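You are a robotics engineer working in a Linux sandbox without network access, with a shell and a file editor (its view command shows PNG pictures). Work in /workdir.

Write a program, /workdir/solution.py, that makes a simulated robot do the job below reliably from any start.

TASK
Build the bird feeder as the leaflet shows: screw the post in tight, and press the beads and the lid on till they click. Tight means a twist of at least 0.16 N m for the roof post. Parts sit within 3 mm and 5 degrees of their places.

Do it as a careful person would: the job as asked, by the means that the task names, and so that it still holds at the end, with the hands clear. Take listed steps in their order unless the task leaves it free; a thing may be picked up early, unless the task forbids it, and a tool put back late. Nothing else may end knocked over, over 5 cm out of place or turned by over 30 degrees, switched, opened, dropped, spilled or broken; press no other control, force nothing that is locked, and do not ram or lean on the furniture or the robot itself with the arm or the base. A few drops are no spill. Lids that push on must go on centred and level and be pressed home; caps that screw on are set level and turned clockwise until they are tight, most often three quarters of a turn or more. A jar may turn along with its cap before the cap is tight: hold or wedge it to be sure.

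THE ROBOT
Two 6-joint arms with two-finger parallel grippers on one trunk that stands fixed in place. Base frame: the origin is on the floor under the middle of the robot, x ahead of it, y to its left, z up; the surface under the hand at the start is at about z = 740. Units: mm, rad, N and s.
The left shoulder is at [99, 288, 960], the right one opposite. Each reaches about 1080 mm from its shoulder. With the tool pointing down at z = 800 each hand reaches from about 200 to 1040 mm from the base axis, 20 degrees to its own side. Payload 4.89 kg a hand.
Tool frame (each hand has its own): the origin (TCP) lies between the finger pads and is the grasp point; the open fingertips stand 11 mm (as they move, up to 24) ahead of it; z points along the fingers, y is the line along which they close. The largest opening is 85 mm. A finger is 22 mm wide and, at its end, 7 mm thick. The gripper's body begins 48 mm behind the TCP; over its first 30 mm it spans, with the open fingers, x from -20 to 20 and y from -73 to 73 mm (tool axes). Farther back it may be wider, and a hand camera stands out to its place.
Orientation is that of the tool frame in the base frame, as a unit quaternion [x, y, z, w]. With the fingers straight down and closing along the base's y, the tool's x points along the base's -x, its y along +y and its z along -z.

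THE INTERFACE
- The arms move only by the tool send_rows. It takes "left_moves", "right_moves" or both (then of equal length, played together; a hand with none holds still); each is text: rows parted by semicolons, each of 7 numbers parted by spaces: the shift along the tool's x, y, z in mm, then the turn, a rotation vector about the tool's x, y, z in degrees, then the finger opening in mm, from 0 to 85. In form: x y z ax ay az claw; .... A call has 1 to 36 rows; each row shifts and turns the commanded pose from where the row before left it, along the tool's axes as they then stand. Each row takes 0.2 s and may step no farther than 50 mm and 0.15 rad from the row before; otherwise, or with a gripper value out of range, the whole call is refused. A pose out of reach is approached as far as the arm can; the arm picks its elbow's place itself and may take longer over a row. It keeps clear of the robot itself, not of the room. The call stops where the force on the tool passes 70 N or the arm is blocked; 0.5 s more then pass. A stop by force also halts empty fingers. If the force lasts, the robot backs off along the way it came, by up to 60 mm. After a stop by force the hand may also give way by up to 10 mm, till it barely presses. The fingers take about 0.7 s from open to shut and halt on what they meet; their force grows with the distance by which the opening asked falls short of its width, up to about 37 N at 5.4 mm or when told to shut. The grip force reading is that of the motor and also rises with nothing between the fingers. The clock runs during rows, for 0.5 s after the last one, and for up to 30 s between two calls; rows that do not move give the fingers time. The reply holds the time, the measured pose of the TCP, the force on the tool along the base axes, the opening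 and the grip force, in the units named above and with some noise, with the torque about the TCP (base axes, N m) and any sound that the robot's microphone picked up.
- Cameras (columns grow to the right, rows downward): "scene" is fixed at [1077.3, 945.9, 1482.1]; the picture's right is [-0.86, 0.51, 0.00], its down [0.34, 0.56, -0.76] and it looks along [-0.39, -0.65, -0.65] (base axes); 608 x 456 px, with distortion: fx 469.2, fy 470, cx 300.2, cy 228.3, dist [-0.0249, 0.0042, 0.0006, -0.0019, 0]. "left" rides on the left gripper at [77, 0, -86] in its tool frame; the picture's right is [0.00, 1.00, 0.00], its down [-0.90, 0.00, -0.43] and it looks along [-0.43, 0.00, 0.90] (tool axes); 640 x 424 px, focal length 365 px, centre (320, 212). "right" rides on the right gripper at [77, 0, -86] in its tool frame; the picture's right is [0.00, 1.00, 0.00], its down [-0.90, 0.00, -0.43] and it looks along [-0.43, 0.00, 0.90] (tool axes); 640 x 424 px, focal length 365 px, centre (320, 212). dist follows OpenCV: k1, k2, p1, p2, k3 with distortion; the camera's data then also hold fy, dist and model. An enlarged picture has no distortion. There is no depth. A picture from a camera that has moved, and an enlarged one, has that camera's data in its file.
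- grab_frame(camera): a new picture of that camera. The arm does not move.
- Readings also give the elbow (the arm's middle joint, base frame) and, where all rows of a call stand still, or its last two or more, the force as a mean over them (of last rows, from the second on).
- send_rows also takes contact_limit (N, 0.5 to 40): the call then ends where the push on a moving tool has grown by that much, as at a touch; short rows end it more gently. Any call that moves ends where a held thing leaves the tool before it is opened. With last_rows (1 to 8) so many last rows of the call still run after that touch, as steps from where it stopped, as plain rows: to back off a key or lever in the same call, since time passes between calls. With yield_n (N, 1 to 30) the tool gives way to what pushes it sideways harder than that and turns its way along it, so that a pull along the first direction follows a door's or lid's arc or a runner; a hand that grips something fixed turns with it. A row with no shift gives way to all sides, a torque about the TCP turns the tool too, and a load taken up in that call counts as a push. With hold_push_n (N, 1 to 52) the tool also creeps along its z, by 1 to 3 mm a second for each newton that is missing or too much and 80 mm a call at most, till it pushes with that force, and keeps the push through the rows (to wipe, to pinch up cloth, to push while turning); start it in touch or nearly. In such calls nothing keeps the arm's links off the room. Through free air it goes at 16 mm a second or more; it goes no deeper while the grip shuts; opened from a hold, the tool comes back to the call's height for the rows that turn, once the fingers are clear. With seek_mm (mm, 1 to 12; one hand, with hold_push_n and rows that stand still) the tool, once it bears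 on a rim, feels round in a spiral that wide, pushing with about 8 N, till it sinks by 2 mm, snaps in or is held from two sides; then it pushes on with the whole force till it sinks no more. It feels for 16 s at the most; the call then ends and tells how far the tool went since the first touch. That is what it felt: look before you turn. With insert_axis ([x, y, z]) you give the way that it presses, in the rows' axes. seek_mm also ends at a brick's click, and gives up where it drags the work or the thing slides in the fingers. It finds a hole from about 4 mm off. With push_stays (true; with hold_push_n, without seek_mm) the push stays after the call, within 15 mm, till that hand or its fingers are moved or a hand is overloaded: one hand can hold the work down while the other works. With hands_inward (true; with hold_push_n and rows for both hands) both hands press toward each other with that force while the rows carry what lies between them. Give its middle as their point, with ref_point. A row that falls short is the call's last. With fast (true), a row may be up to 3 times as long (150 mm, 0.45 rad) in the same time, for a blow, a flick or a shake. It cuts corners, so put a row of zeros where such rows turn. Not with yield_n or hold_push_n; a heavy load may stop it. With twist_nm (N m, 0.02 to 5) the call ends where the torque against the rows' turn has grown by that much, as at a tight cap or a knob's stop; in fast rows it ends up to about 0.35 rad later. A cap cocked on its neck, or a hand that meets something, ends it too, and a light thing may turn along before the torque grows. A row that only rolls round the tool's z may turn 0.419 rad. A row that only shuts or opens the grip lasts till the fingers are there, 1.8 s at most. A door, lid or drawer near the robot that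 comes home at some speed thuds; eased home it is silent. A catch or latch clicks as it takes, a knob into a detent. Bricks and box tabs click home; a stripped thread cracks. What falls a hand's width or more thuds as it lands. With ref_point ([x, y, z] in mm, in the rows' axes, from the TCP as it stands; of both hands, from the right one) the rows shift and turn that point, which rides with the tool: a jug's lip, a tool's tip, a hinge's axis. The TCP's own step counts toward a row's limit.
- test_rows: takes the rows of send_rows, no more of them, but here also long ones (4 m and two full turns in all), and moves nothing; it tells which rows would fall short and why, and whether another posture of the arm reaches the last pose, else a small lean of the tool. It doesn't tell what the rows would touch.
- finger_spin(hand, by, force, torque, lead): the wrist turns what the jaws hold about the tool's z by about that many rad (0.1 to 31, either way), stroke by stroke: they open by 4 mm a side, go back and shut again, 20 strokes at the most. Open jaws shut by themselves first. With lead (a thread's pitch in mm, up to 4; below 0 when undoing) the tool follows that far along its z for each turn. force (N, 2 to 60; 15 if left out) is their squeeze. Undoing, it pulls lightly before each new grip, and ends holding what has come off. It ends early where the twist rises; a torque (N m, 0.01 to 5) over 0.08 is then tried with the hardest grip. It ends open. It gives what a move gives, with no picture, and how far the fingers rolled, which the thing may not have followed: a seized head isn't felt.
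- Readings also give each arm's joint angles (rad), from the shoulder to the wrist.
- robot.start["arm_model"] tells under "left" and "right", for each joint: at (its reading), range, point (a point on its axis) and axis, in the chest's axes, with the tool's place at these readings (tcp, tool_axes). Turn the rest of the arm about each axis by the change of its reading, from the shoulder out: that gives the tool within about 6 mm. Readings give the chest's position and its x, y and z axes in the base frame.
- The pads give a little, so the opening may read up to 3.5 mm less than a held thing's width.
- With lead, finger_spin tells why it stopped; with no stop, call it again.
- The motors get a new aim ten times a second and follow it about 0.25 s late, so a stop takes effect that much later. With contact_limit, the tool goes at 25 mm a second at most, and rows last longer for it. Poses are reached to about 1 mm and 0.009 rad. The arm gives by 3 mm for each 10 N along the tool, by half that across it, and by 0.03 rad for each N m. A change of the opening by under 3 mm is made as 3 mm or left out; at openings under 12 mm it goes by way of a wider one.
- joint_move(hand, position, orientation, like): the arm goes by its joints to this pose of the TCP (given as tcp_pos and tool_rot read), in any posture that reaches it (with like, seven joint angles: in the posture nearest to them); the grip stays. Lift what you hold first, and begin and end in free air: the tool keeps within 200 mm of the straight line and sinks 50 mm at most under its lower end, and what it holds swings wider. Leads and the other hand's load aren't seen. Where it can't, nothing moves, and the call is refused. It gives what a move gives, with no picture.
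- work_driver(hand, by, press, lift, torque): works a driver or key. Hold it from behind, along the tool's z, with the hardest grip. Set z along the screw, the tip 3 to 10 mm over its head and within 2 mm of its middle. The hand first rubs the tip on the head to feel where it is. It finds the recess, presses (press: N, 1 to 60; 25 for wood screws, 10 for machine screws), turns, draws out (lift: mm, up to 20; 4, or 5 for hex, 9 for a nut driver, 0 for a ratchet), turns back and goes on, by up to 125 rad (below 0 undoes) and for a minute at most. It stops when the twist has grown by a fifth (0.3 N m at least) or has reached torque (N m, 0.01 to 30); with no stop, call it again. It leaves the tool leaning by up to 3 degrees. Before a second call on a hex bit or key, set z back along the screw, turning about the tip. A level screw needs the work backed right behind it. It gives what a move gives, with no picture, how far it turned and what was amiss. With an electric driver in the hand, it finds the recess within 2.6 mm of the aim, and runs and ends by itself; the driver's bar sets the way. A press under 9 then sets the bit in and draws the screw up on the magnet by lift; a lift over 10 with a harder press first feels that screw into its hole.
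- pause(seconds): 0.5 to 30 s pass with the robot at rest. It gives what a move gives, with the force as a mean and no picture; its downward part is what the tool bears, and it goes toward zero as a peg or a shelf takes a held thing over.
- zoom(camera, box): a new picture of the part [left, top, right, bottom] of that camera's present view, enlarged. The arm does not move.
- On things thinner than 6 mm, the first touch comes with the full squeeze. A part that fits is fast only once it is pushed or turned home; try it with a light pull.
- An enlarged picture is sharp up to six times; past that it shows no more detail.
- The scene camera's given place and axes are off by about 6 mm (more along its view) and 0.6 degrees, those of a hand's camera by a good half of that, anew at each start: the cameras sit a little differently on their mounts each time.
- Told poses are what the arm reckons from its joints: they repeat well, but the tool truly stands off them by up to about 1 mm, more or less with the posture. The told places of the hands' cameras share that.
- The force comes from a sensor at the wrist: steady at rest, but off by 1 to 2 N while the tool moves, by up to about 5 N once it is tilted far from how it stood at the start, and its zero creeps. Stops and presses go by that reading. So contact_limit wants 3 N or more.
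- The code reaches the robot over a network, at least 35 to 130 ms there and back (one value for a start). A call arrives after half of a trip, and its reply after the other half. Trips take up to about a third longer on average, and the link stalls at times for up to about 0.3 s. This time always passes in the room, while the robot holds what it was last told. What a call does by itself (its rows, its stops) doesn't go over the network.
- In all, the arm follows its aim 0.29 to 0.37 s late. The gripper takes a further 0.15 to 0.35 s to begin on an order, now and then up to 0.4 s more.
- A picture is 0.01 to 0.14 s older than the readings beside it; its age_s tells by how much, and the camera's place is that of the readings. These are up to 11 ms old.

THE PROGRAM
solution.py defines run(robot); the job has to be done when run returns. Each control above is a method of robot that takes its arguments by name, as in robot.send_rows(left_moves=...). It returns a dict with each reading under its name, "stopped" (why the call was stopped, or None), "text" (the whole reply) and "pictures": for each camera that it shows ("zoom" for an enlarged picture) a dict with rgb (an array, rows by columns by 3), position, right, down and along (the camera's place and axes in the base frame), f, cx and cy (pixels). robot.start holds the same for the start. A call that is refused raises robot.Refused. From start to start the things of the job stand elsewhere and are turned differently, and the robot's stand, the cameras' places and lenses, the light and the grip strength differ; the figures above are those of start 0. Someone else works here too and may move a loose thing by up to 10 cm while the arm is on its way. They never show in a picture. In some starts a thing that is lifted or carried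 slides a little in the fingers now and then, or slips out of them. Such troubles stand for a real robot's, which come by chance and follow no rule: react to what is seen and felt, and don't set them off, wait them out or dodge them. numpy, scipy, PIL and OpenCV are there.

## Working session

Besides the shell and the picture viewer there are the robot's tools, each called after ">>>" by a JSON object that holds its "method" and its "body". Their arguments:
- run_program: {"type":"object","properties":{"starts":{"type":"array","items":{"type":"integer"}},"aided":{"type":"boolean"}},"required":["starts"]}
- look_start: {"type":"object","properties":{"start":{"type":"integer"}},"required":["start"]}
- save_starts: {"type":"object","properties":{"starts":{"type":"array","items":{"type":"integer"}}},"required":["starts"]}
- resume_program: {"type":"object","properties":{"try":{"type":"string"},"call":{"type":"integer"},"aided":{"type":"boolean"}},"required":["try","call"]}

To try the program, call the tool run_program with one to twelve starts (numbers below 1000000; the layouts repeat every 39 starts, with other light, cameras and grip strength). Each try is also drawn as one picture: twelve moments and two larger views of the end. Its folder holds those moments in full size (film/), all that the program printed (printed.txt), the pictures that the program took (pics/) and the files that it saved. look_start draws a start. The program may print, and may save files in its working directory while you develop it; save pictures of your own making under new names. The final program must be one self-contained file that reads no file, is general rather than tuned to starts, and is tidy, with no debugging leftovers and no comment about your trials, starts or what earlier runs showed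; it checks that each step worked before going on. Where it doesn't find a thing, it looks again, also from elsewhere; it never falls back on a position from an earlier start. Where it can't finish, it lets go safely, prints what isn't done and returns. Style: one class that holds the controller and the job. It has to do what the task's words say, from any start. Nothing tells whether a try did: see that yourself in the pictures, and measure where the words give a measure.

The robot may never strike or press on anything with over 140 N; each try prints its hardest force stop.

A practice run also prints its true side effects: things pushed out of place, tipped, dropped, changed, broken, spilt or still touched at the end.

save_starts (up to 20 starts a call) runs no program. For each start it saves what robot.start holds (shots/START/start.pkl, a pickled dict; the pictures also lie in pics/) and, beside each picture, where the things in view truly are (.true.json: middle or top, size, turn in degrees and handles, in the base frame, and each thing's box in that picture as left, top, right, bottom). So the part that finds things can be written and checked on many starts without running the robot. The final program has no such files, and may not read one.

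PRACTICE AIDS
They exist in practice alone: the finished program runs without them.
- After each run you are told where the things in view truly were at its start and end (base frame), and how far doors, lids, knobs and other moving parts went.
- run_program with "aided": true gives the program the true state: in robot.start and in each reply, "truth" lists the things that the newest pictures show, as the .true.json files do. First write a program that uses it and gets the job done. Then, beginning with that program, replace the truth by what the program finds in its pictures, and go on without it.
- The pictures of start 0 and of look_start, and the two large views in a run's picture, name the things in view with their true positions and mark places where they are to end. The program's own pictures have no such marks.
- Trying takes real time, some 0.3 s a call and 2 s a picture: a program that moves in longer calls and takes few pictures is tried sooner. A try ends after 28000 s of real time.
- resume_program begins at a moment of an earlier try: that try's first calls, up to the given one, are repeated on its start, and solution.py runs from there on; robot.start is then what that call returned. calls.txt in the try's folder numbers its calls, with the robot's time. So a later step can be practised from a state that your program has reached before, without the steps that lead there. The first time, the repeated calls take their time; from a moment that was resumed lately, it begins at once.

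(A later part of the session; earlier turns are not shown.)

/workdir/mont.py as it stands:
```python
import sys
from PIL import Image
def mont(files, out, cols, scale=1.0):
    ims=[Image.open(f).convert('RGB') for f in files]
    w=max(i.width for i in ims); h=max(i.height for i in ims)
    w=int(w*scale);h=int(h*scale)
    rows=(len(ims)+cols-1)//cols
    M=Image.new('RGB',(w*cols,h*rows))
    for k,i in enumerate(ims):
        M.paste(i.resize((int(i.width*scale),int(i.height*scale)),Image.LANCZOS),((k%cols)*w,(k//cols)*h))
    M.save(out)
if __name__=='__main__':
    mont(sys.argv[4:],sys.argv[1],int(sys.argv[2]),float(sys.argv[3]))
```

View /workdir/tmp/m1.png

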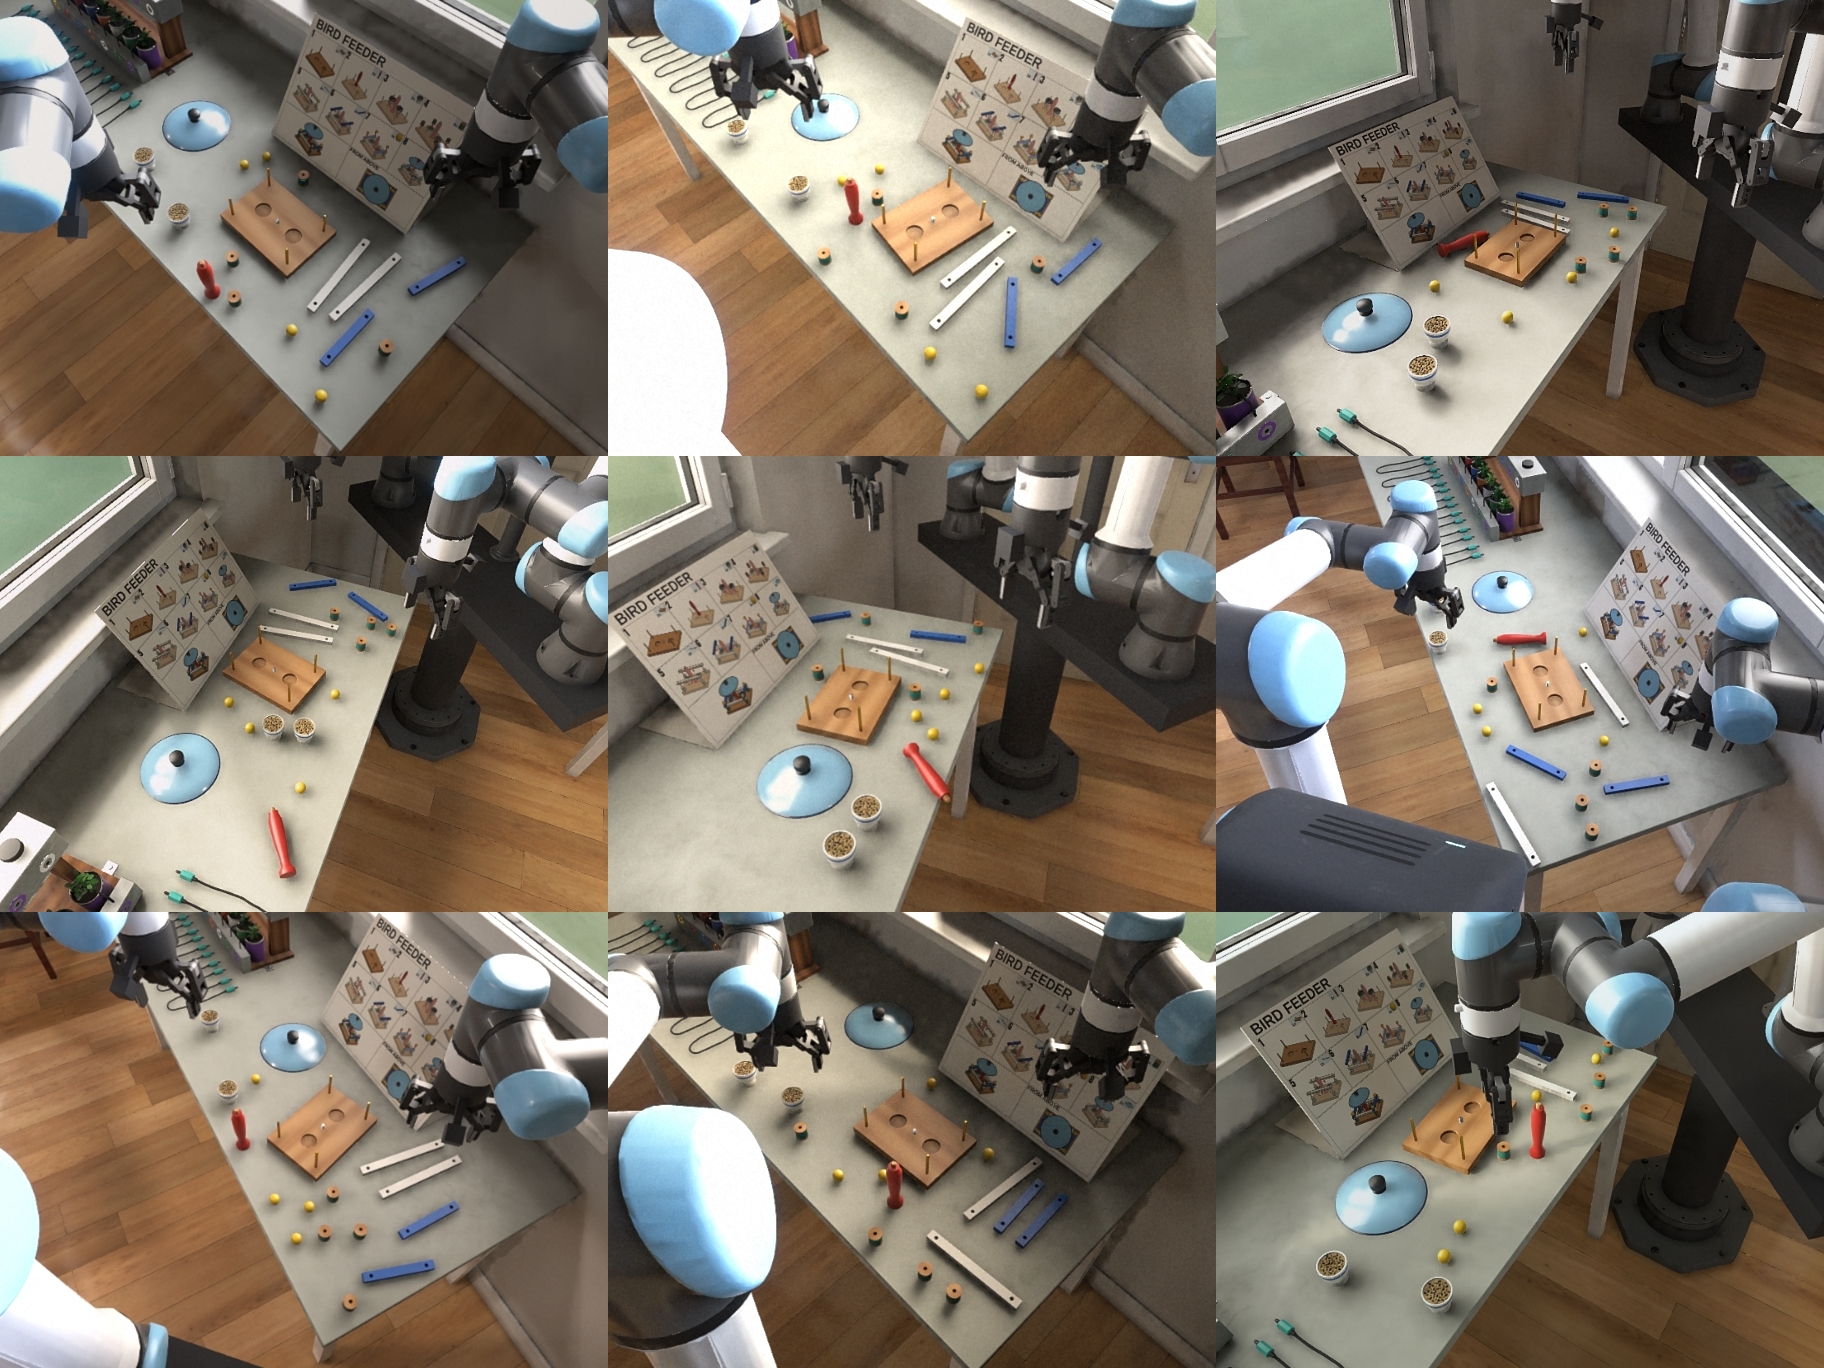

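```bash
cd /workdir; cat > dump.py <<'E'
import pickle, json, glob, sys
import numpy as np
for s in range(20):
    st=pickle.load(open(f'shots/{s}/start.pkl','rb'))
    things={}
    for c in ('scene','left','right'):
        for t in json.load(open(f'shots/{s}/pics/000_{c}.true.json'))['things']:
            things[(t['name'],tuple(t['centre']))]=t
    print('--',s,'L',st['left_tcp_pos'],st['left_tool_rot'],'R',st['right_tcp_pos'],st['right_tool_rot'],'cam',np.round(st['pictures']['scene']['position']),st['pictures']['scene']['f'],st['pictures']['left']['f'],st['pictures']['left']['rgb'].shape, st['chest position'])
    names={}
    for (n,c),t in things.items(): names.setdefault(n,[]).append(t)
    for n,ts in names.items():
        print('    ',n,ts[0]['size'],' '.join(f"({t['centre'][0]:.0f},{t['centre'][1]:.0f},{t['centre'][2]:.0f} y{t['yaw']:.0f} t{t['tilt']})" for t in ts))
E
python3 dump.py
```

```text
-- 0 L [585.3, 436.4, 1032.2] [0.0, 1.0, 0.0, -0.001] R [552.1, -95.5, 1055.7] [-0.001, 1.0, 0.001, 0.0] cam [1077.  946. 1482.] 469.2 364.8 (424, 640, 3) [0.1, -0.1, 960.0]
     feeder board [210.0, 150.0, 80.0] (702,127,780 y-167 t0)
     seed cup [48.0, 48.0, 46.0] (770,387,763 y-22 t0) (821,440,763 y-36 t0)
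     thread spool [26.0, 26.0, 28.0] (641,292,754 y-41 t0) (516,215,754 y68 t0) (441,200,754 y45 t0) (337,-18,754 y114 t0)
     long rail [202.0, 18.0, 12.0] (575,-10,746 y-42 t0) (468,33,746 y138 t0)
     short rail [142.0, 18.0, 12.0] (520,-86,746 y-44 t0) (533,-202,746 y131 t0)
     roof post [32.0, 32.0, 135.0] (894,547,754 y170 t91)
     wooden bead [22.0, 22.0, 22.0] (666,341,751 y-152 t0) (598,337,751 y77 t0) (728,332,751 y153 t0) (472,105,751 y69 t0)
-- 1 L [501.4, 360.6, 1074.5] [0.0, 1.0, -0.001, 0.0] R [541.2, -146.9, 1078.6] [0.0, 1.0, 0.0, 0.0] cam [ 127.  103. 1668.] 482.6 364.8 (424, 640, 3) [-0.0, 0.3, 960.0]
     feeder board [210.0, 150.0, 80.0] (685,145,780 y-135 t0)
     seed cup [48.0, 48.0, 46.0] (692,357,763 y-167 t0) (848,458,763 y-149 t0)
     thread spool [26.0, 26.0, 28.0] (808,89,754 y112 t0) (597,237,754 y-118 t0) (410,-67,754 y-177 t0) (508,226,754 y124 t0)
     long rail [202.0, 18.0, 12.0] (567,13,746 y-38 t0) (541,-40,746 y-46 t0)
     short rail [142.0, 18.0, 12.0] (433,3,746 y136 t0) (564,-190,746 y-59 t0)
     roof post [32.0, 32.0, 135.0] (528,274,807 y48 t0)
     wooden bead [22.0, 22.0, 22.0] (873,177,751 y39 t0) (445,112,751 y105 t0) (848,228,751 y-153 t0) (322,57,751 y-155 t0)
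-- 2 L [600.2, 336.8, 1100.2] [0.0, 1.0, 0.0, 0.0] R [547.2, -121.6, 1036.0] [0.0, 1.0, 0.0, 0.0] cam [  52.  108. 1593.] 495.8 364.8 (424, 640, 3) [-0.1, -0.0, 959.7]
     feeder board [210.0, 150.0, 80.0] (657,93,780 y-52 t0)
     seed cup [48.0, 48.0, 46.0] (723,384,763 y130 t0) (889,561,763 y123 t0)
     thread spool [26.0, 26.0, 28.0] (718,215,754 y52 t0) (563,308,754 y-107 t0) (453,147,754 y29 t0) (565,-118,754 y-138 t0)
     long rail [202.0, 18.0, 12.0] (582,-4,746 y-46 t0) (500,21,746 y138 t0)
     short rail [142.0, 18.0, 12.0] (465,-60,746 y-6 t0) (581,-200,746 y-46 t0)
     roof post [32.0, 32.0, 135.0] (667,258,807 y-111 t0)
     wooden bead [22.0, 22.0, 22.0] (802,218,751 y168 t0) (764,298,751 y54 t0) (373,91,751 y-139 t0) (310,2,751 y110 t0)
-- 3 L [530.9, 583.8, 1068.7] [0.0, 1.0, 0.0, 0.0] R [553.2, -87.7, 1089.4] [-0.001, 1.0, 0.0, 0.0] cam [ 980. 1154. 1406.] 496.4 364.8 (424, 640, 3) [-0.3, -0.0, 960.0]
     feeder board [210.0, 150.0, 80.0] (753,216,780 y-135 t0)
     seed cup [48.0, 48.0, 46.0] (962,463,763 y-106 t0) (995,555,763 y-22 t0)
     thread spool [26.0, 26.0, 28.0] (544,293,754 y-56 t0) (491,98,754 y44 t0) (424,129,754 y-46 t0) (633,314,754 y84 t0)
     long rail [202.0, 18.0, 12.0] (664,48,746 y-44 t0) (679,97,746 y-47 t0)
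     short rail [142.0, 18.0, 12.0] (630,-15,746 y140 t0) (458,16,746 y-27 t0)
     roof post [32.0, 32.0, 135.0] (865,159,754 y-70 t91)
     wooden bead [22.0, 22.0, 22.0] (953,307,751 y-32 t0) (664,348,751 y39 t0) (503,202,751 y88 t0) (826,437,751 y72 t0)
-- 4 L [495.3, 345.0, 1036.5] [0.0, 1.0, 0.0, 0.0] R [555.2, -79.5, 1048.3] [0.0, 1.0, 0.001, 0.0] cam [ 965.  830. 1614.] 453.0 364.8 (424, 640, 3) [-0.1, -0.1, 959.8]
     feeder board [210.0, 150.0, 80.0] (723,135,780 y122 t0)
     seed cup [48.0, 48.0, 46.0] (728,332,763 y128 t0) (788,298,763 y44 t0)
     thread spool [26.0, 26.0, 28.0] (478,134,754 y-21 t0) (378,119,754 y-66 t0) (492,3,754 y-36 t0) (416,74,754 y169 t0)
     long rail [202.0, 18.0, 12.0] (621,30,746 y-36 t0) (579,-17,746 y-44 t0)
     short rail [142.0, 18.0, 12.0] (386,1,746 y108 t0) (491,-146,746 y-12 t0)
     roof post [32.0, 32.0, 135.0] (866,532,754 y-11 t91)
     wooden bead [22.0, 22.0, 22.0] (613,255,751 y-9 t0) (834,267,751 y-24 t0) (786,447,751 y-17 t0) (855,179,751 y-137 t0)
-- 5 L [496.7, 476.0, 1063.9] [-0.001, 1.0, 0.0, 0.001] R [560.2, -3.9, 1047.6] [0.0, 1.0, 0.0, 0.0] cam [ 925.  974. 1418.] 484.2 364.8 (424, 640, 3) [0.1, 0.1, 959.9]
     feeder board [210.0, 150.0, 80.0] (695,212,780 y-133 t0)
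     seed cup [48.0, 48.0, 46.0] (836,552,763 y-127 t0) (775,505,763 y121 t0)
     thread spool [26.0, 26.0, 28.0] (563,245,754 y-36 t0) (731,88,754 y68 t0) (547,-84,754 y142 t0) (301,80,754 y-125 t0)
     long rail [202.0, 18.0, 12.0] (524,129,746 y128 t0) (548,39,746 y-45 t0)
     short rail [142.0, 18.0, 12.0] (639,-152,746 y173 t0) (408,61,746 y-37 t0)
     roof post [32.0, 32.0, 135.0] (642,462,754 y-179 t91)
     wooden bead [22.0, 22.0, 22.0] (585,374,751 y-96 t0) (506,276,751 y89 t0) (591,312,751 y-70 t0) (389,227,751 y151 t0)
-- 6 L [604.2, 402.9, 998.6] [0.0, 1.0, 0.0, 0.0] R [533.3, -172.0, 1013.7] [0.001, 1.0, 0.0, -0.001] cam [-123. -132. 1874.] 596.4 364.8 (424, 640, 3) [-0.0, -0.1, 960.0]
     feeder board [210.0, 150.0, 80.0] (718,180,780 y-135 t0)
     seed cup [48.0, 48.0, 46.0] (721,479,763 y-138 t0) (847,555,763 y175 t0)
     thread spool [26.0, 26.0, 28.0] (666,302,754 y-51 t0) (554,-2,754 y-136 t0) (412,-47,754 y129 t0) (464,-5,754 y-108 t0)
     long rail [202.0, 18.0, 12.0] (759,52,746 y51 t0) (366,108,746 y-126 t0)
     short rail [142.0, 18.0, 12.0] (557,-95,746 y125 t0) (518,123,746 y85 t0)
     roof post [32.0, 32.0, 135.0] (829,305,754 y-156 t91)
     wooden bead [22.0, 22.0, 22.0] (923,168,751 y80 t0) (542,255,751 y80 t0) (590,302,751 y53 t0) (630,5,751 y-5 t0)
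-- 7 L [599.8, 409.6, 1103.0] [0.0, 1.0, 0.0, 0.0] R [556.7, -66.3, 1016.4] [0.0, 1.0, 0.0, 0.0] cam [ 105.   30. 1619.] 455.4 364.8 (424, 640, 3) [0.1, 0.0, 959.8]
     feeder board [210.0, 150.0, 80.0] (666,148,780 y-26 t0)
     seed cup [48.0, 48.0, 46.0] (689,385,763 y-154 t0) (895,518,763 y88 t0)
     thread spool [26.0, 26.0, 28.0] (515,84,754 y-118 t0) (313,-1,754 y-106 t0) (452,12,754 y-38 t0) (428,79,754 y72 t0)
     long rail [202.0, 18.0, 12.0] (651,-39,746 y-52 t0) (614,-86,746 y-47 t0)
     short rail [142.0, 18.0, 12.0] (522,-118,746 y135 t0) (400,-77,746 y-63 t0)
     roof post [32.0, 32.0, 135.0] (581,310,807 y-164 t0)
     wooden bead [22.0, 22.0, 22.0] (759,344,751 y109 t0) (470,198,751 y84 t0) (402,129,751 y53 t0) (475,125,751 y48 t0)
-- 8 L [641.9, 340.3, 1009.6] [-0.001, 1.0, 0.0, 0.0] R [548.7, -113.6, 1061.2] [0.0, 1.0, 0.0, 0.0] cam [   4.  119. 1675.] 557.9 364.8 (424, 640, 3) [0.0, -0.1, 960.2]
     feeder board [210.0, 150.0, 80.0] (695,133,780 y-132 t0)
     seed cup [48.0, 48.0, 46.0] (767,392,763 y-82 t0) (841,510,763 y-33 t0)
     thread spool [26.0, 26.0, 28.0] (695,368,754 y21 t0) (357,56,754 y173 t0) (459,197,754 y20 t0) (395,106,754 y-91 t0)
     long rail [202.0, 18.0, 12.0] (407,22,746 y-131 t0) (575,-45,746 y-49 t0)
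     short rail [142.0, 18.0, 12.0] (537,-72,746 y-41 t0) (508,-112,746 y-43 t0)
     roof post [32.0, 32.0, 135.0] (541,166,807 y135 t0)
     wooden bead [22.0, 22.0, 22.0] (840,98,751 y42 t0) (594,191,751 y151 t0) (591,280,751 y102 t0) (653,-18,751 y48 t0)
-- 9 L [680.5, 373.0, 997.4] [0.0, 1.0, 0.0, 0.0] R [603.5, -143.2, 1009.2] [-0.001, 1.0, 0.0, 0.001] cam [ 766.  944. 1546.] 540.5 364.8 (424, 640, 3) [0.1, 0.1, 960.1]
     feeder board [210.0, 150.0, 80.0] (719,154,780 y52 t0)
     seed cup [48.0, 48.0, 46.0] (969,452,763 y-80 t0) (809,534,763 y-20 t0)
     thread spool [26.0, 26.0, 28.0] (343,-19,754 y37 t0) (460,182,754 y-56 t0) (648,249,754 y46 t0) (400,90,754 y176 t0)
     long rail [202.0, 18.0, 12.0] (539,53,746 y137 t0) (574,-59,746 y-47 t0)
     short rail [142.0, 18.0, 12.0] (523,-74,746 y-53 t0) (589,-233,746 y-14 t0)
     roof post [32.0, 32.0, 135.0] (582,256,807 y-50 t0)
     wooden bead [22.0, 22.0, 22.0] (546,104,751 y-44 t0) (792,456,751 y-83 t0) (758,403,751 y-150 t0) (380,11,751 y37 t0)
-- 10 L [631.6, 450.4, 1049.7] [-0.001, 1.0, 0.0, 0.001] R [549.5, -108.1, 1090.1] [-0.001, 1.0, 0.001, 0.0] cam [  76.   44. 1586.] 456.0 364.8 (424, 640, 3) [-0.1, 0.2, 960.1]
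     feeder board [210.0, 150.0, 80.0] (653,178,780 y49 t0)
     seed cup [48.0, 48.0, 46.0] (713,389,763 y51 t0) (903,476,763 y163 t0)
     thread spool [26.0, 26.0, 28.0] (409,-46,754 y-2 t0) (464,34,754 y81 t0) (502,195,754 y-102 t0) (317,36,754 y-174 t0)
     long rail [202.0, 18.0, 12.0] (794,112,746 y-154 t0) (649,-58,746 y-29 t0)
     short rail [142.0, 18.0, 12.0] (559,-146,746 y138 t0) (513,3,746 y41 t0)
     roof post [32.0, 32.0, 135.0] (806,488,754 y-48 t91)
     wooden bead [22.0, 22.0, 22.0] (499,95,751 y-49 t0) (609,359,751 y126 t0) (833,254,751 y173 t0) (566,268,751 y16 t0)
-- 11 L [678.7, 361.3, 1083.6] [-0.001, 1.0, -0.001, 0.0] R [538.7, -154.9, 1077.6] [0.0, 1.0, 0.0, 0.0] cam [ 833.  941. 1593.] 551.7 364.8 (424, 640, 3) [0.1, -0.2, 959.8]
     feeder board [210.0, 150.0, 80.0] (675,161,780 y17 t0)
     seed cup [48.0, 48.0, 46.0] (717,431,763 y-119 t0) (914,189,763 y125 t0)
     thread spool [26.0, 26.0, 28.0] (442,71,754 y73 t0) (387,46,754 y168 t0) (320,54,754 y-42 t0) (501,-207,754 y-110 t0)
     long rail [202.0, 18.0, 12.0] (571,37,746 y-42 t0) (552,-37,746 y-39 t0)
     short rail [142.0, 18.0, 12.0] (530,-92,746 y-45 t0) (501,-131,746 y-41 t0)
     roof post [32.0, 32.0, 135.0] (792,324,754 y19 t91)
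     wooden bead [22.0, 22.0, 22.0] (573,299,751 y-132 t0) (813,460,751 y22 t0) (378,142,751 y49 t0) (339,-11,751 y-59 t0)
-- 12 L [509.7, 360.2, 1015.2] [0.0, 1.0, 0.0, 0.0] R [624.8, -219.5, 1068.4] [0.0, 1.0, 0.0, -0.001] cam [ 934.  989. 1370.] 555.2 364.8 (424, 640, 3) [0.1, 0.1, 960.0]
     feeder board [210.0, 150.0, 80.0] (682,145,780 y-135 t0)
     seed cup [48.0, 48.0, 46.0] (738,318,763 y60 t0) (681,429,763 y-10 t0)
     thread spool [26.0, 26.0, 28.0] (610,-92,754 y39 t0) (588,268,754 y-77 t0) (383,136,754 y-178 t0) (517,101,754 y-49 t0)
     long rail [202.0, 18.0, 12.0] (724,-1,746 y58 t0) (519,32,746 y-45 t0)
     short rail [142.0, 18.0, 12.0] (534,-94,746 y-50 t0) (482,-173,746 y-45 t0)
     roof post [32.0, 32.0, 135.0] (872,133,754 y-57 t91)
     wooden bead [22.0, 22.0, 22.0] (631,307,751 y-124 t0) (767,498,751 y-112 t0) (558,182,751 y-134 t0) (457,-30,751 y-149 t0)
-- 13 L [497.2, 467.9, 1007.3] [0.0, 1.0, 0.0, 0.0] R [558.8, 47.5, 1030.0] [0.002, 1.0, 0.0, 0.0] cam [ 801.  925. 1731.] 543.1 364.8 (424, 640, 3) [0.1, -0.1, 959.9]
     feeder board [210.0, 150.0, 80.0] (662,190,780 y-133 t0)
     seed cup [48.0, 48.0, 46.0] (767,390,763 y-36 t0) (844,549,763 y2 t0)
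     thread spool [26.0, 26.0, 28.0] (550,299,754 y-33 t0) (305,74,754 y-78 t0) (459,158,754 y-41 t0) (451,-18,754 y-6 t0)
     long rail [202.0, 18.0, 12.0] (587,78,746 y-45 t0) (792,134,746 y44 t0)
     short rail [142.0, 18.0, 12.0] (424,120,746 y-53 t0) (542,-14,746 y-45 t0)
     roof post [32.0, 32.0, 135.0] (685,504,752 y63 t88)
     wooden bead [22.0, 22.0, 22.0] (765,571,751 y-100 t0) (630,325,751 y174 t0) (572,36,751 y9 t0) (595,418,751 y-74 t0)
-- 14 L [584.3, 148.9, 1026.3] [0.0, 1.0, 0.0, 0.0] R [601.6, -442.0, 1087.8] [-0.001, 1.0, -0.001, 0.001] cam [ 581.  676. 1373.] 485.3 364.8 (424, 640, 3) [0.0, -0.1, 960.0]
     feeder board [210.0, 150.0, 80.0] (894,-122,780 y-82 t0)
     seed cup [48.0, 48.0, 46.0] (648,-12,763 y-177 t0) (695,81,763 y-58 t0)
     thread spool [26.0, 26.0, 28.0] (741,-206,754 y-47 t0) (887,-462,754 y120 t0) (740,-137,754 y98 t0) (823,-447,754 y89 t0)
     long rail [202.0, 18.0, 12.0] (661,-314,746 y91 t0) (908,-338,746 y-7 t0)
     short rail [142.0, 18.0, 12.0] (942,-398,746 y-4 t0) (988,-475,746 y-27 t0)
     roof post [32.0, 32.0, 135.0] (742,190,754 y63 t91)
     wooden bead [22.0, 22.0, 22.0] (783,294,751 y73 t0) (734,-338,751 y24 t0) (769,-422,751 y31 t0) (688,-160,751 y154 t0)
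-- 15 L [536.3, 484.1, 1001.7] [0.001, 1.0, 0.0, -0.001] R [556.5, -66.6, 1040.2] [0.0, 1.0, 0.0, 0.0] cam [1079. 1255. 1622.] 596.4 364.8 (424, 640, 3) [0.1, -0.2, 960.0]
     feeder board [210.0, 150.0, 80.0] (788,256,780 y-34 t0)
     seed cup [48.0, 48.0, 46.0] (885,511,763 y119 t0) (956,599,763 y132 t0)
     thread spool [26.0, 26.0, 28.0] (638,166,754 y-104 t0) (529,-2,754 y-180 t0) (547,-76,754 y-51 t0) (392,53,754 y154 t0)
     long rail [202.0, 18.0, 12.0] (631,78,746 y-46 t0) (704,-49,746 y-45 t0)
     short rail [142.0, 18.0, 12.0] (563,84,746 y130 t0) (634,-56,746 y-51 t0)
     roof post [32.0, 32.0, 135.0] (739,434,807 y130 t0)
     wooden bead [22.0, 22.0, 22.0] (824,426,751 y131 t0) (683,140,751 y-72 t0) (436,25,751 y-172 t0) (423,122,751 y-13 t0)
-- 16 L [518.9, 348.6, 1052.7] [-0.001, 1.0, 0.0, 0.0] R [608.7, -47.7, 1009.8] [0.0, 1.0, 0.0, -0.002] cam [1016. 1056. 1462.] 492.8 364.8 (424, 640, 3) [0.0, 0.1, 960.1]
     feeder board [210.0, 150.0, 80.0] (685,221,780 y-137 t0)
     seed cup [48.0, 48.0, 46.0] (782,444,763 y-89 t0) (675,467,763 y-63 t0)
     thread spool [26.0, 26.0, 28.0] (414,56,754 y-139 t0) (541,359,754 y-56 t0) (467,195,754 y163 t0) (625,-143,754 y62 t0)
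     long rail [202.0, 18.0, 12.0] (594,85,746 y-55 t0) (558,36,746 y-48 t0)
     short rail [142.0, 18.0, 12.0] (513,-6,746 y121 t0) (312,125,746 y-145 t0)
     roof post [32.0, 32.0, 135.0] (560,302,754 y124 t91)
     wooden bead [22.0, 22.0, 22.0] (881,640,751 y-79 t0) (656,348,751 y44 t0) (468,129,751 y135 t0) (755,353,751 y114 t0)
-- 17 L [604.0, 527.8, 1002.6] [0.0, 1.0, 0.0, -0.001] R [545.4, -128.9, 1024.4] [-0.001, 1.0, 0.0, 0.0] cam [ 144.  214. 1639.] 534.5 364.8 (424, 640, 3) [-0.2, -0.2, 960.1]
     feeder board [210.0, 150.0, 80.0] (753,216,780 y-135 t0)
     seed cup [48.0, 48.0, 46.0] (790,393,763 y124 t0) (852,487,763 y142 t0)
     thread spool [26.0, 26.0, 28.0] (410,50,754 y-151 t0) (637,280,754 y9 t0) (464,98,754 y-111 t0) (540,195,754 y-85 t0)
     long rail [202.0, 18.0, 12.0] (645,109,746 y-32 t0) (598,66,746 y-46 t0)
     short rail [142.0, 18.0, 12.0] (719,-98,746 y146 t0) (552,9,746 y166 t0)
     roof post [32.0, 32.0, 135.0] (712,432,807 y171 t0)
     wooden bead [22.0, 22.0, 22.0] (552,261,751 y-52 t0) (827,127,751 y-33 t0) (618,353,751 y162 t0) (481,241,751 y-179 t0)
-- 18 L [507.1, 363.3, 1023.4] [0.001, 1.0, 0.0, 0.0] R [558.4, -46.6, 1030.7] [0.0, 1.0, 0.0, 0.0] cam [ 684. 1033. 1568.] 492.6 364.8 (424, 640, 3) [-0.0, 0.0, 960.2]
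     feeder board [210.0, 150.0, 80.0] (645,201,780 y-38 t0)
     seed cup [48.0, 48.0, 46.0] (833,525,763 y-133 t0) (932,613,763 y58 t0)
     thread spool [26.0, 26.0, 28.0] (578,-172,754 y-93 t0) (533,-90,754 y127 t0) (415,49,754 y-41 t0) (285,85,754 y-38 t0)
     long rail [202.0, 18.0, 12.0] (556,93,746 y-46 t0) (398,177,746 y37 t0)
     short rail [142.0, 18.0, 12.0] (798,133,746 y43 t0) (493,33,746 y-40 t0)
     roof post [32.0, 32.0, 135.0] (748,372,754 y146 t91)
     wooden bead [22.0, 22.0, 22.0] (697,424,751 y-121 t0) (633,400,751 y26 t0) (474,122,751 y128 t0) (652,476,751 y138 t0)
-- 19 L [610.9, 512.8, 1100.9] [0.0, 1.0, 0.0, 0.0] R [549.1, -113.5, 1069.5] [0.0, 1.0, 0.0, 0.0] cam [ 137.  112. 1727.] 544.0 364.8 (424, 640, 3) [-0.1, -0.1, 959.9]
     feeder board [210.0, 150.0, 80.0] (728,255,780 y-136 t0)
     seed cup [48.0, 48.0, 46.0] (891,654,763 y122 t0) (706,444,763 y41 t0)
     thread spool [26.0, 26.0, 28.0] (452,184,754 y-16 t0) (595,275,754 y-111 t0) (504,74,754 y11 t0) (388,224,754 y-71 t0)
     long rail [202.0, 18.0, 12.0] (596,140,746 y-56 t0) (583,74,746 y-45 t0)
     short rail [142.0, 18.0, 12.0] (536,-27,746 y-40 t0) (463,-36,746 y-37 t0)
     roof post [32.0, 32.0, 135.0] (817,567,754 y-11 t91)
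     wooden bead [22.0, 22.0, 22.0] (862,231,751 y48 t0) (519,273,751 y3 t0) (633,436,751 y0 t0) (456,108,751 y14 t0)
```

```bash
cd /workdir; python3 mont.py tmp/m2.png 3 1 shots/{10,11,12,13,14,15,16,17,18}/pics/000_scene.png; python3 -c "
import pickle
st=pickle.load(open('shots/0/start.pkl','rb'))
print(st.keys()); print({k:(v if k!='rgb' else v.shape) for k,v in st['pictures']['scene'].items()}); print({k:(v if k!='rgb' else v.shape) for k,v in st['pictures']['left'].items()})"
```

```text
dict_keys(['stopped', 'text', 'time', 'left_tcp_pos', 'left_tool_rot', 'left_ft_force', 'left_torque', 'left_opening', 'left_grasp_force', 'left_joint angles', 'left_elbow', 'right_tcp_pos', 'right_tool_rot', 'right_ft_force', 'right_torque', 'right_opening', 'right_grasp_force', 'right_joint angles', 'right_elbow', 'chest position', 'chest axes', 'pictures', 'arm_model'])
{'position': array([1077.3,  945.9, 1482.1]), 'right': array([-0.8575,  0.5144,  0.    ]), 'down': array([ 0.3356,  0.5594, -0.7579]), 'along': array([-0.3899, -0.6499, -0.6524]), 'f': 469.2, 'cx': 300.2, 'cy': 228.3, 'fy': 470.0, 'dist': array([-0.0249,  0.0042,  0.0006, -0.0019,  0.    ]), 'model': 'radial', 'age_s': 0.099, 'rgb': (456, 608, 3)}
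{'position': array([ 509.3,  436.6, 1118.1]), 'right': array([-5.e-04,  1.e+00, -3.e-04]), 'down': array([9.034e-01, 6.000e-04, 4.288e-01]), 'along': array([ 4.288e-01,  1.000e-04, -9.034e-01]), 'f': 364.8, 'cx': 320.0, 'cy': 212.0, 'age_s': 0.087, 'rgb': (424, 640, 3)}
```

View /workdir/tmp/m2.png

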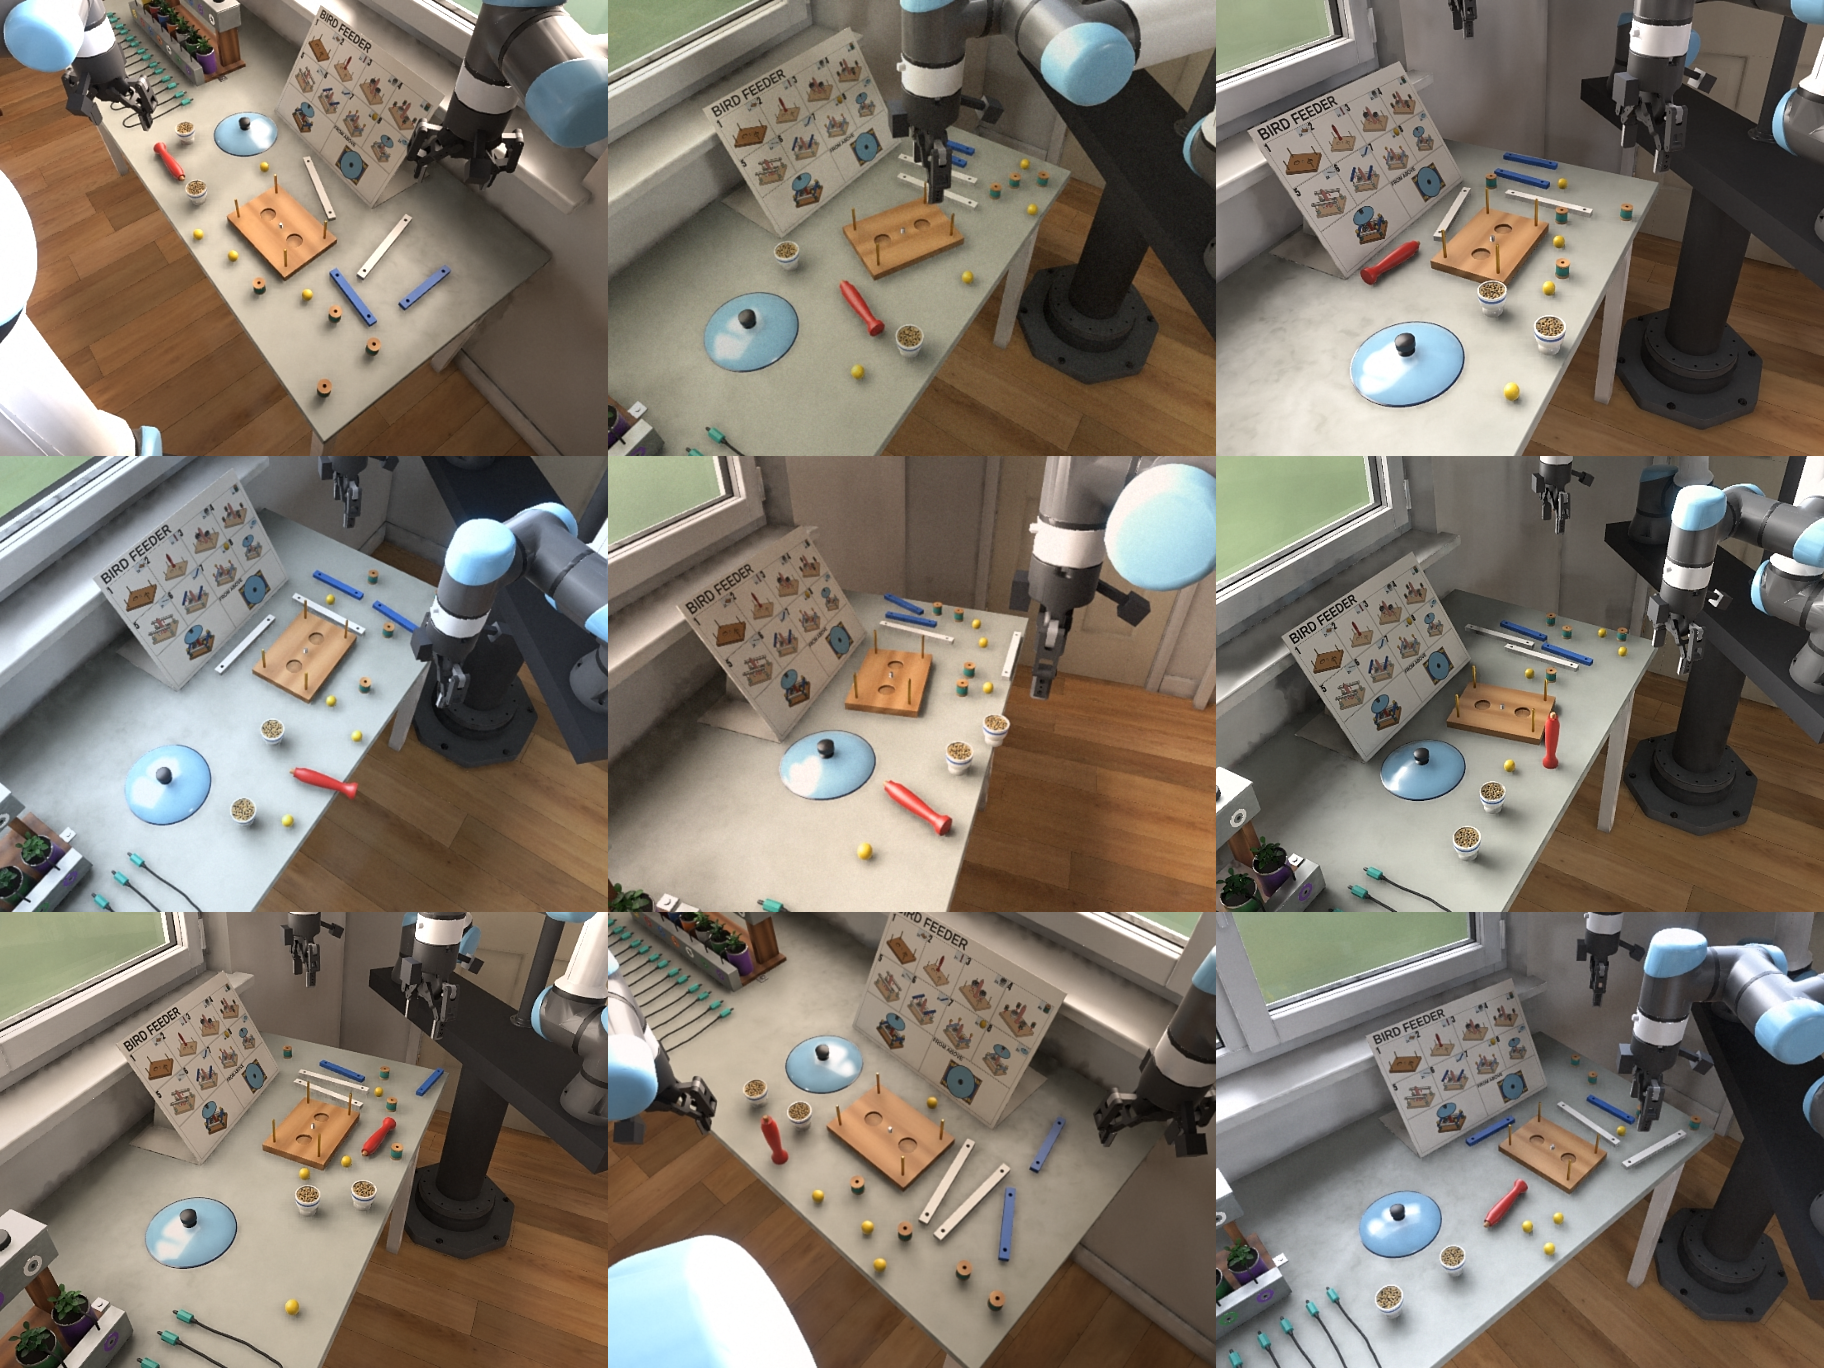

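```bash
cd /workdir; cat > solution.py <<'E'
def run(robot):
    for b in ([240,0,460,165],[270,15,370,90],[350,40,450,115],[250,80,350,155],[340,100,440,175],[245,100,345,175], [480,130,608,250],[0,120,130,250],[130,170,230,260],[160,110,270,190]):
        robot.zoom(camera='scene', box=b)
E
```

```text
(no output)
```

>>> {"method": "run_program", "body": {"starts": [17]}}

```text
start 17: the program ran to its end; ended at 1 s after 10 calls; force stops 0; side effects: none; picture: runs/003_start17/film.png
truly, at the start (base frame, mm): feeder board middle [753.0, 216.0, 780.0], turned -135.0 degrees; seed cup middle [790.0, 393.0, 763.0], turned 124.0 degrees; seed cup middle [852.0, 487.0, 763.0], turned 142.0 degrees; thread spool middle [410.0, 50.0, 754.0], turned -151.0 degrees; thread spool middle [637.0, 280.0, 754.0], turned 9.0 degrees; thread spool middle [464.0, 98.0, 754.0], turned -111.0 degrees; thread spool middle [540.0, 195.0, 754.0], turned -85.0 degrees; long rail middle [645.0, 109.0, 746.0], turned -32.0 degrees; long rail middle [598.0, 66.0, 746.0], turned -46.0 degrees; short rail middle [719.0, -98.0, 746.0], turned 146.0 degrees; short rail middle [552.0, 9.0, 746.0], turned 166.0 degrees; roof post middle [712.0, 432.0, 807.0], turned 171.0 degrees; wooden bead middle [552.0, 261.0, 751.0], turned -52.0 degrees; wooden bead middle [827.0, 127.0, 751.0], turned -33.0 degrees; wooden bead middle [618.0, 353.0, 751.0], turned 162.0 degrees; wooden bead middle [481.0, 241.0, 751.0], turned -179.0 degrees
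truly, at the end (base frame, mm): feeder board middle [753.0, 216.0, 780.0], turned -135.0 degrees; seed cup middle [790.0, 393.0, 763.0], turned 124.0 degrees; seed cup middle [852.0, 487.0, 763.0], turned 142.0 degrees; thread spool middle [410.0, 50.0, 754.0], turned -151.0 degrees; thread spool middle [637.0, 280.0, 754.0], turned 9.0 degrees; thread spool middle [464.0, 98.0, 754.0], turned -111.0 degrees; thread spool middle [540.0, 195.0, 754.0], turned -85.0 degrees; long rail middle [645.0, 109.0, 746.0], turned -32.0 degrees; long rail middle [598.0, 66.0, 746.0], turned -46.0 degrees; short rail middle [719.0, -98.0, 746.0], turned 146.0 degrees; short rail middle [552.0, 9.0, 746.0], turned 166.0 degrees; roof post middle [712.0, 432.0, 807.0], turned 171.0 degrees; wooden bead middle [552.0, 261.0, 751.0], turned -52.0 degrees; wooden bead middle [827.0, 127.0, 751.0], turned -33.0 degrees; wooden bead middle [618.0, 353.0, 751.0], turned 162.0 degrees; wooden bead middle [481.0, 241.0, 751.0], turned -179.0 degrees
```

```bash
cd /workdir; python3 mont.py tmp/m1.png 3 1 runs/003_start17/pics/00{1,2,3,4,5,6,7,8,9}_zoom.png; python3 -c "
from PIL import Image
import glob
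for f in sorted(glob.glob('runs/003_start17/pics/*zoom.png')): print(Image.open(f).size)"; cat runs/003_start17/pics/002_zoom.json
```

```text
(608, 454)
(608, 454)
(608, 454)
(608, 454)
(608, 454)
(608, 454)
(608, 454)
(608, 454)
(608, 454)
(608, 454)
{"position": [144.3, 214.2, 1638.6], "right": [-0.0519, -0.9987, 0.0], "down": [-0.8269, 0.043, -0.5607], "along": [0.56, -0.0291, -0.828], "f": 3205.3, "cx": 183.6, "cy": 1283.9, "age_s": 0.11}
```

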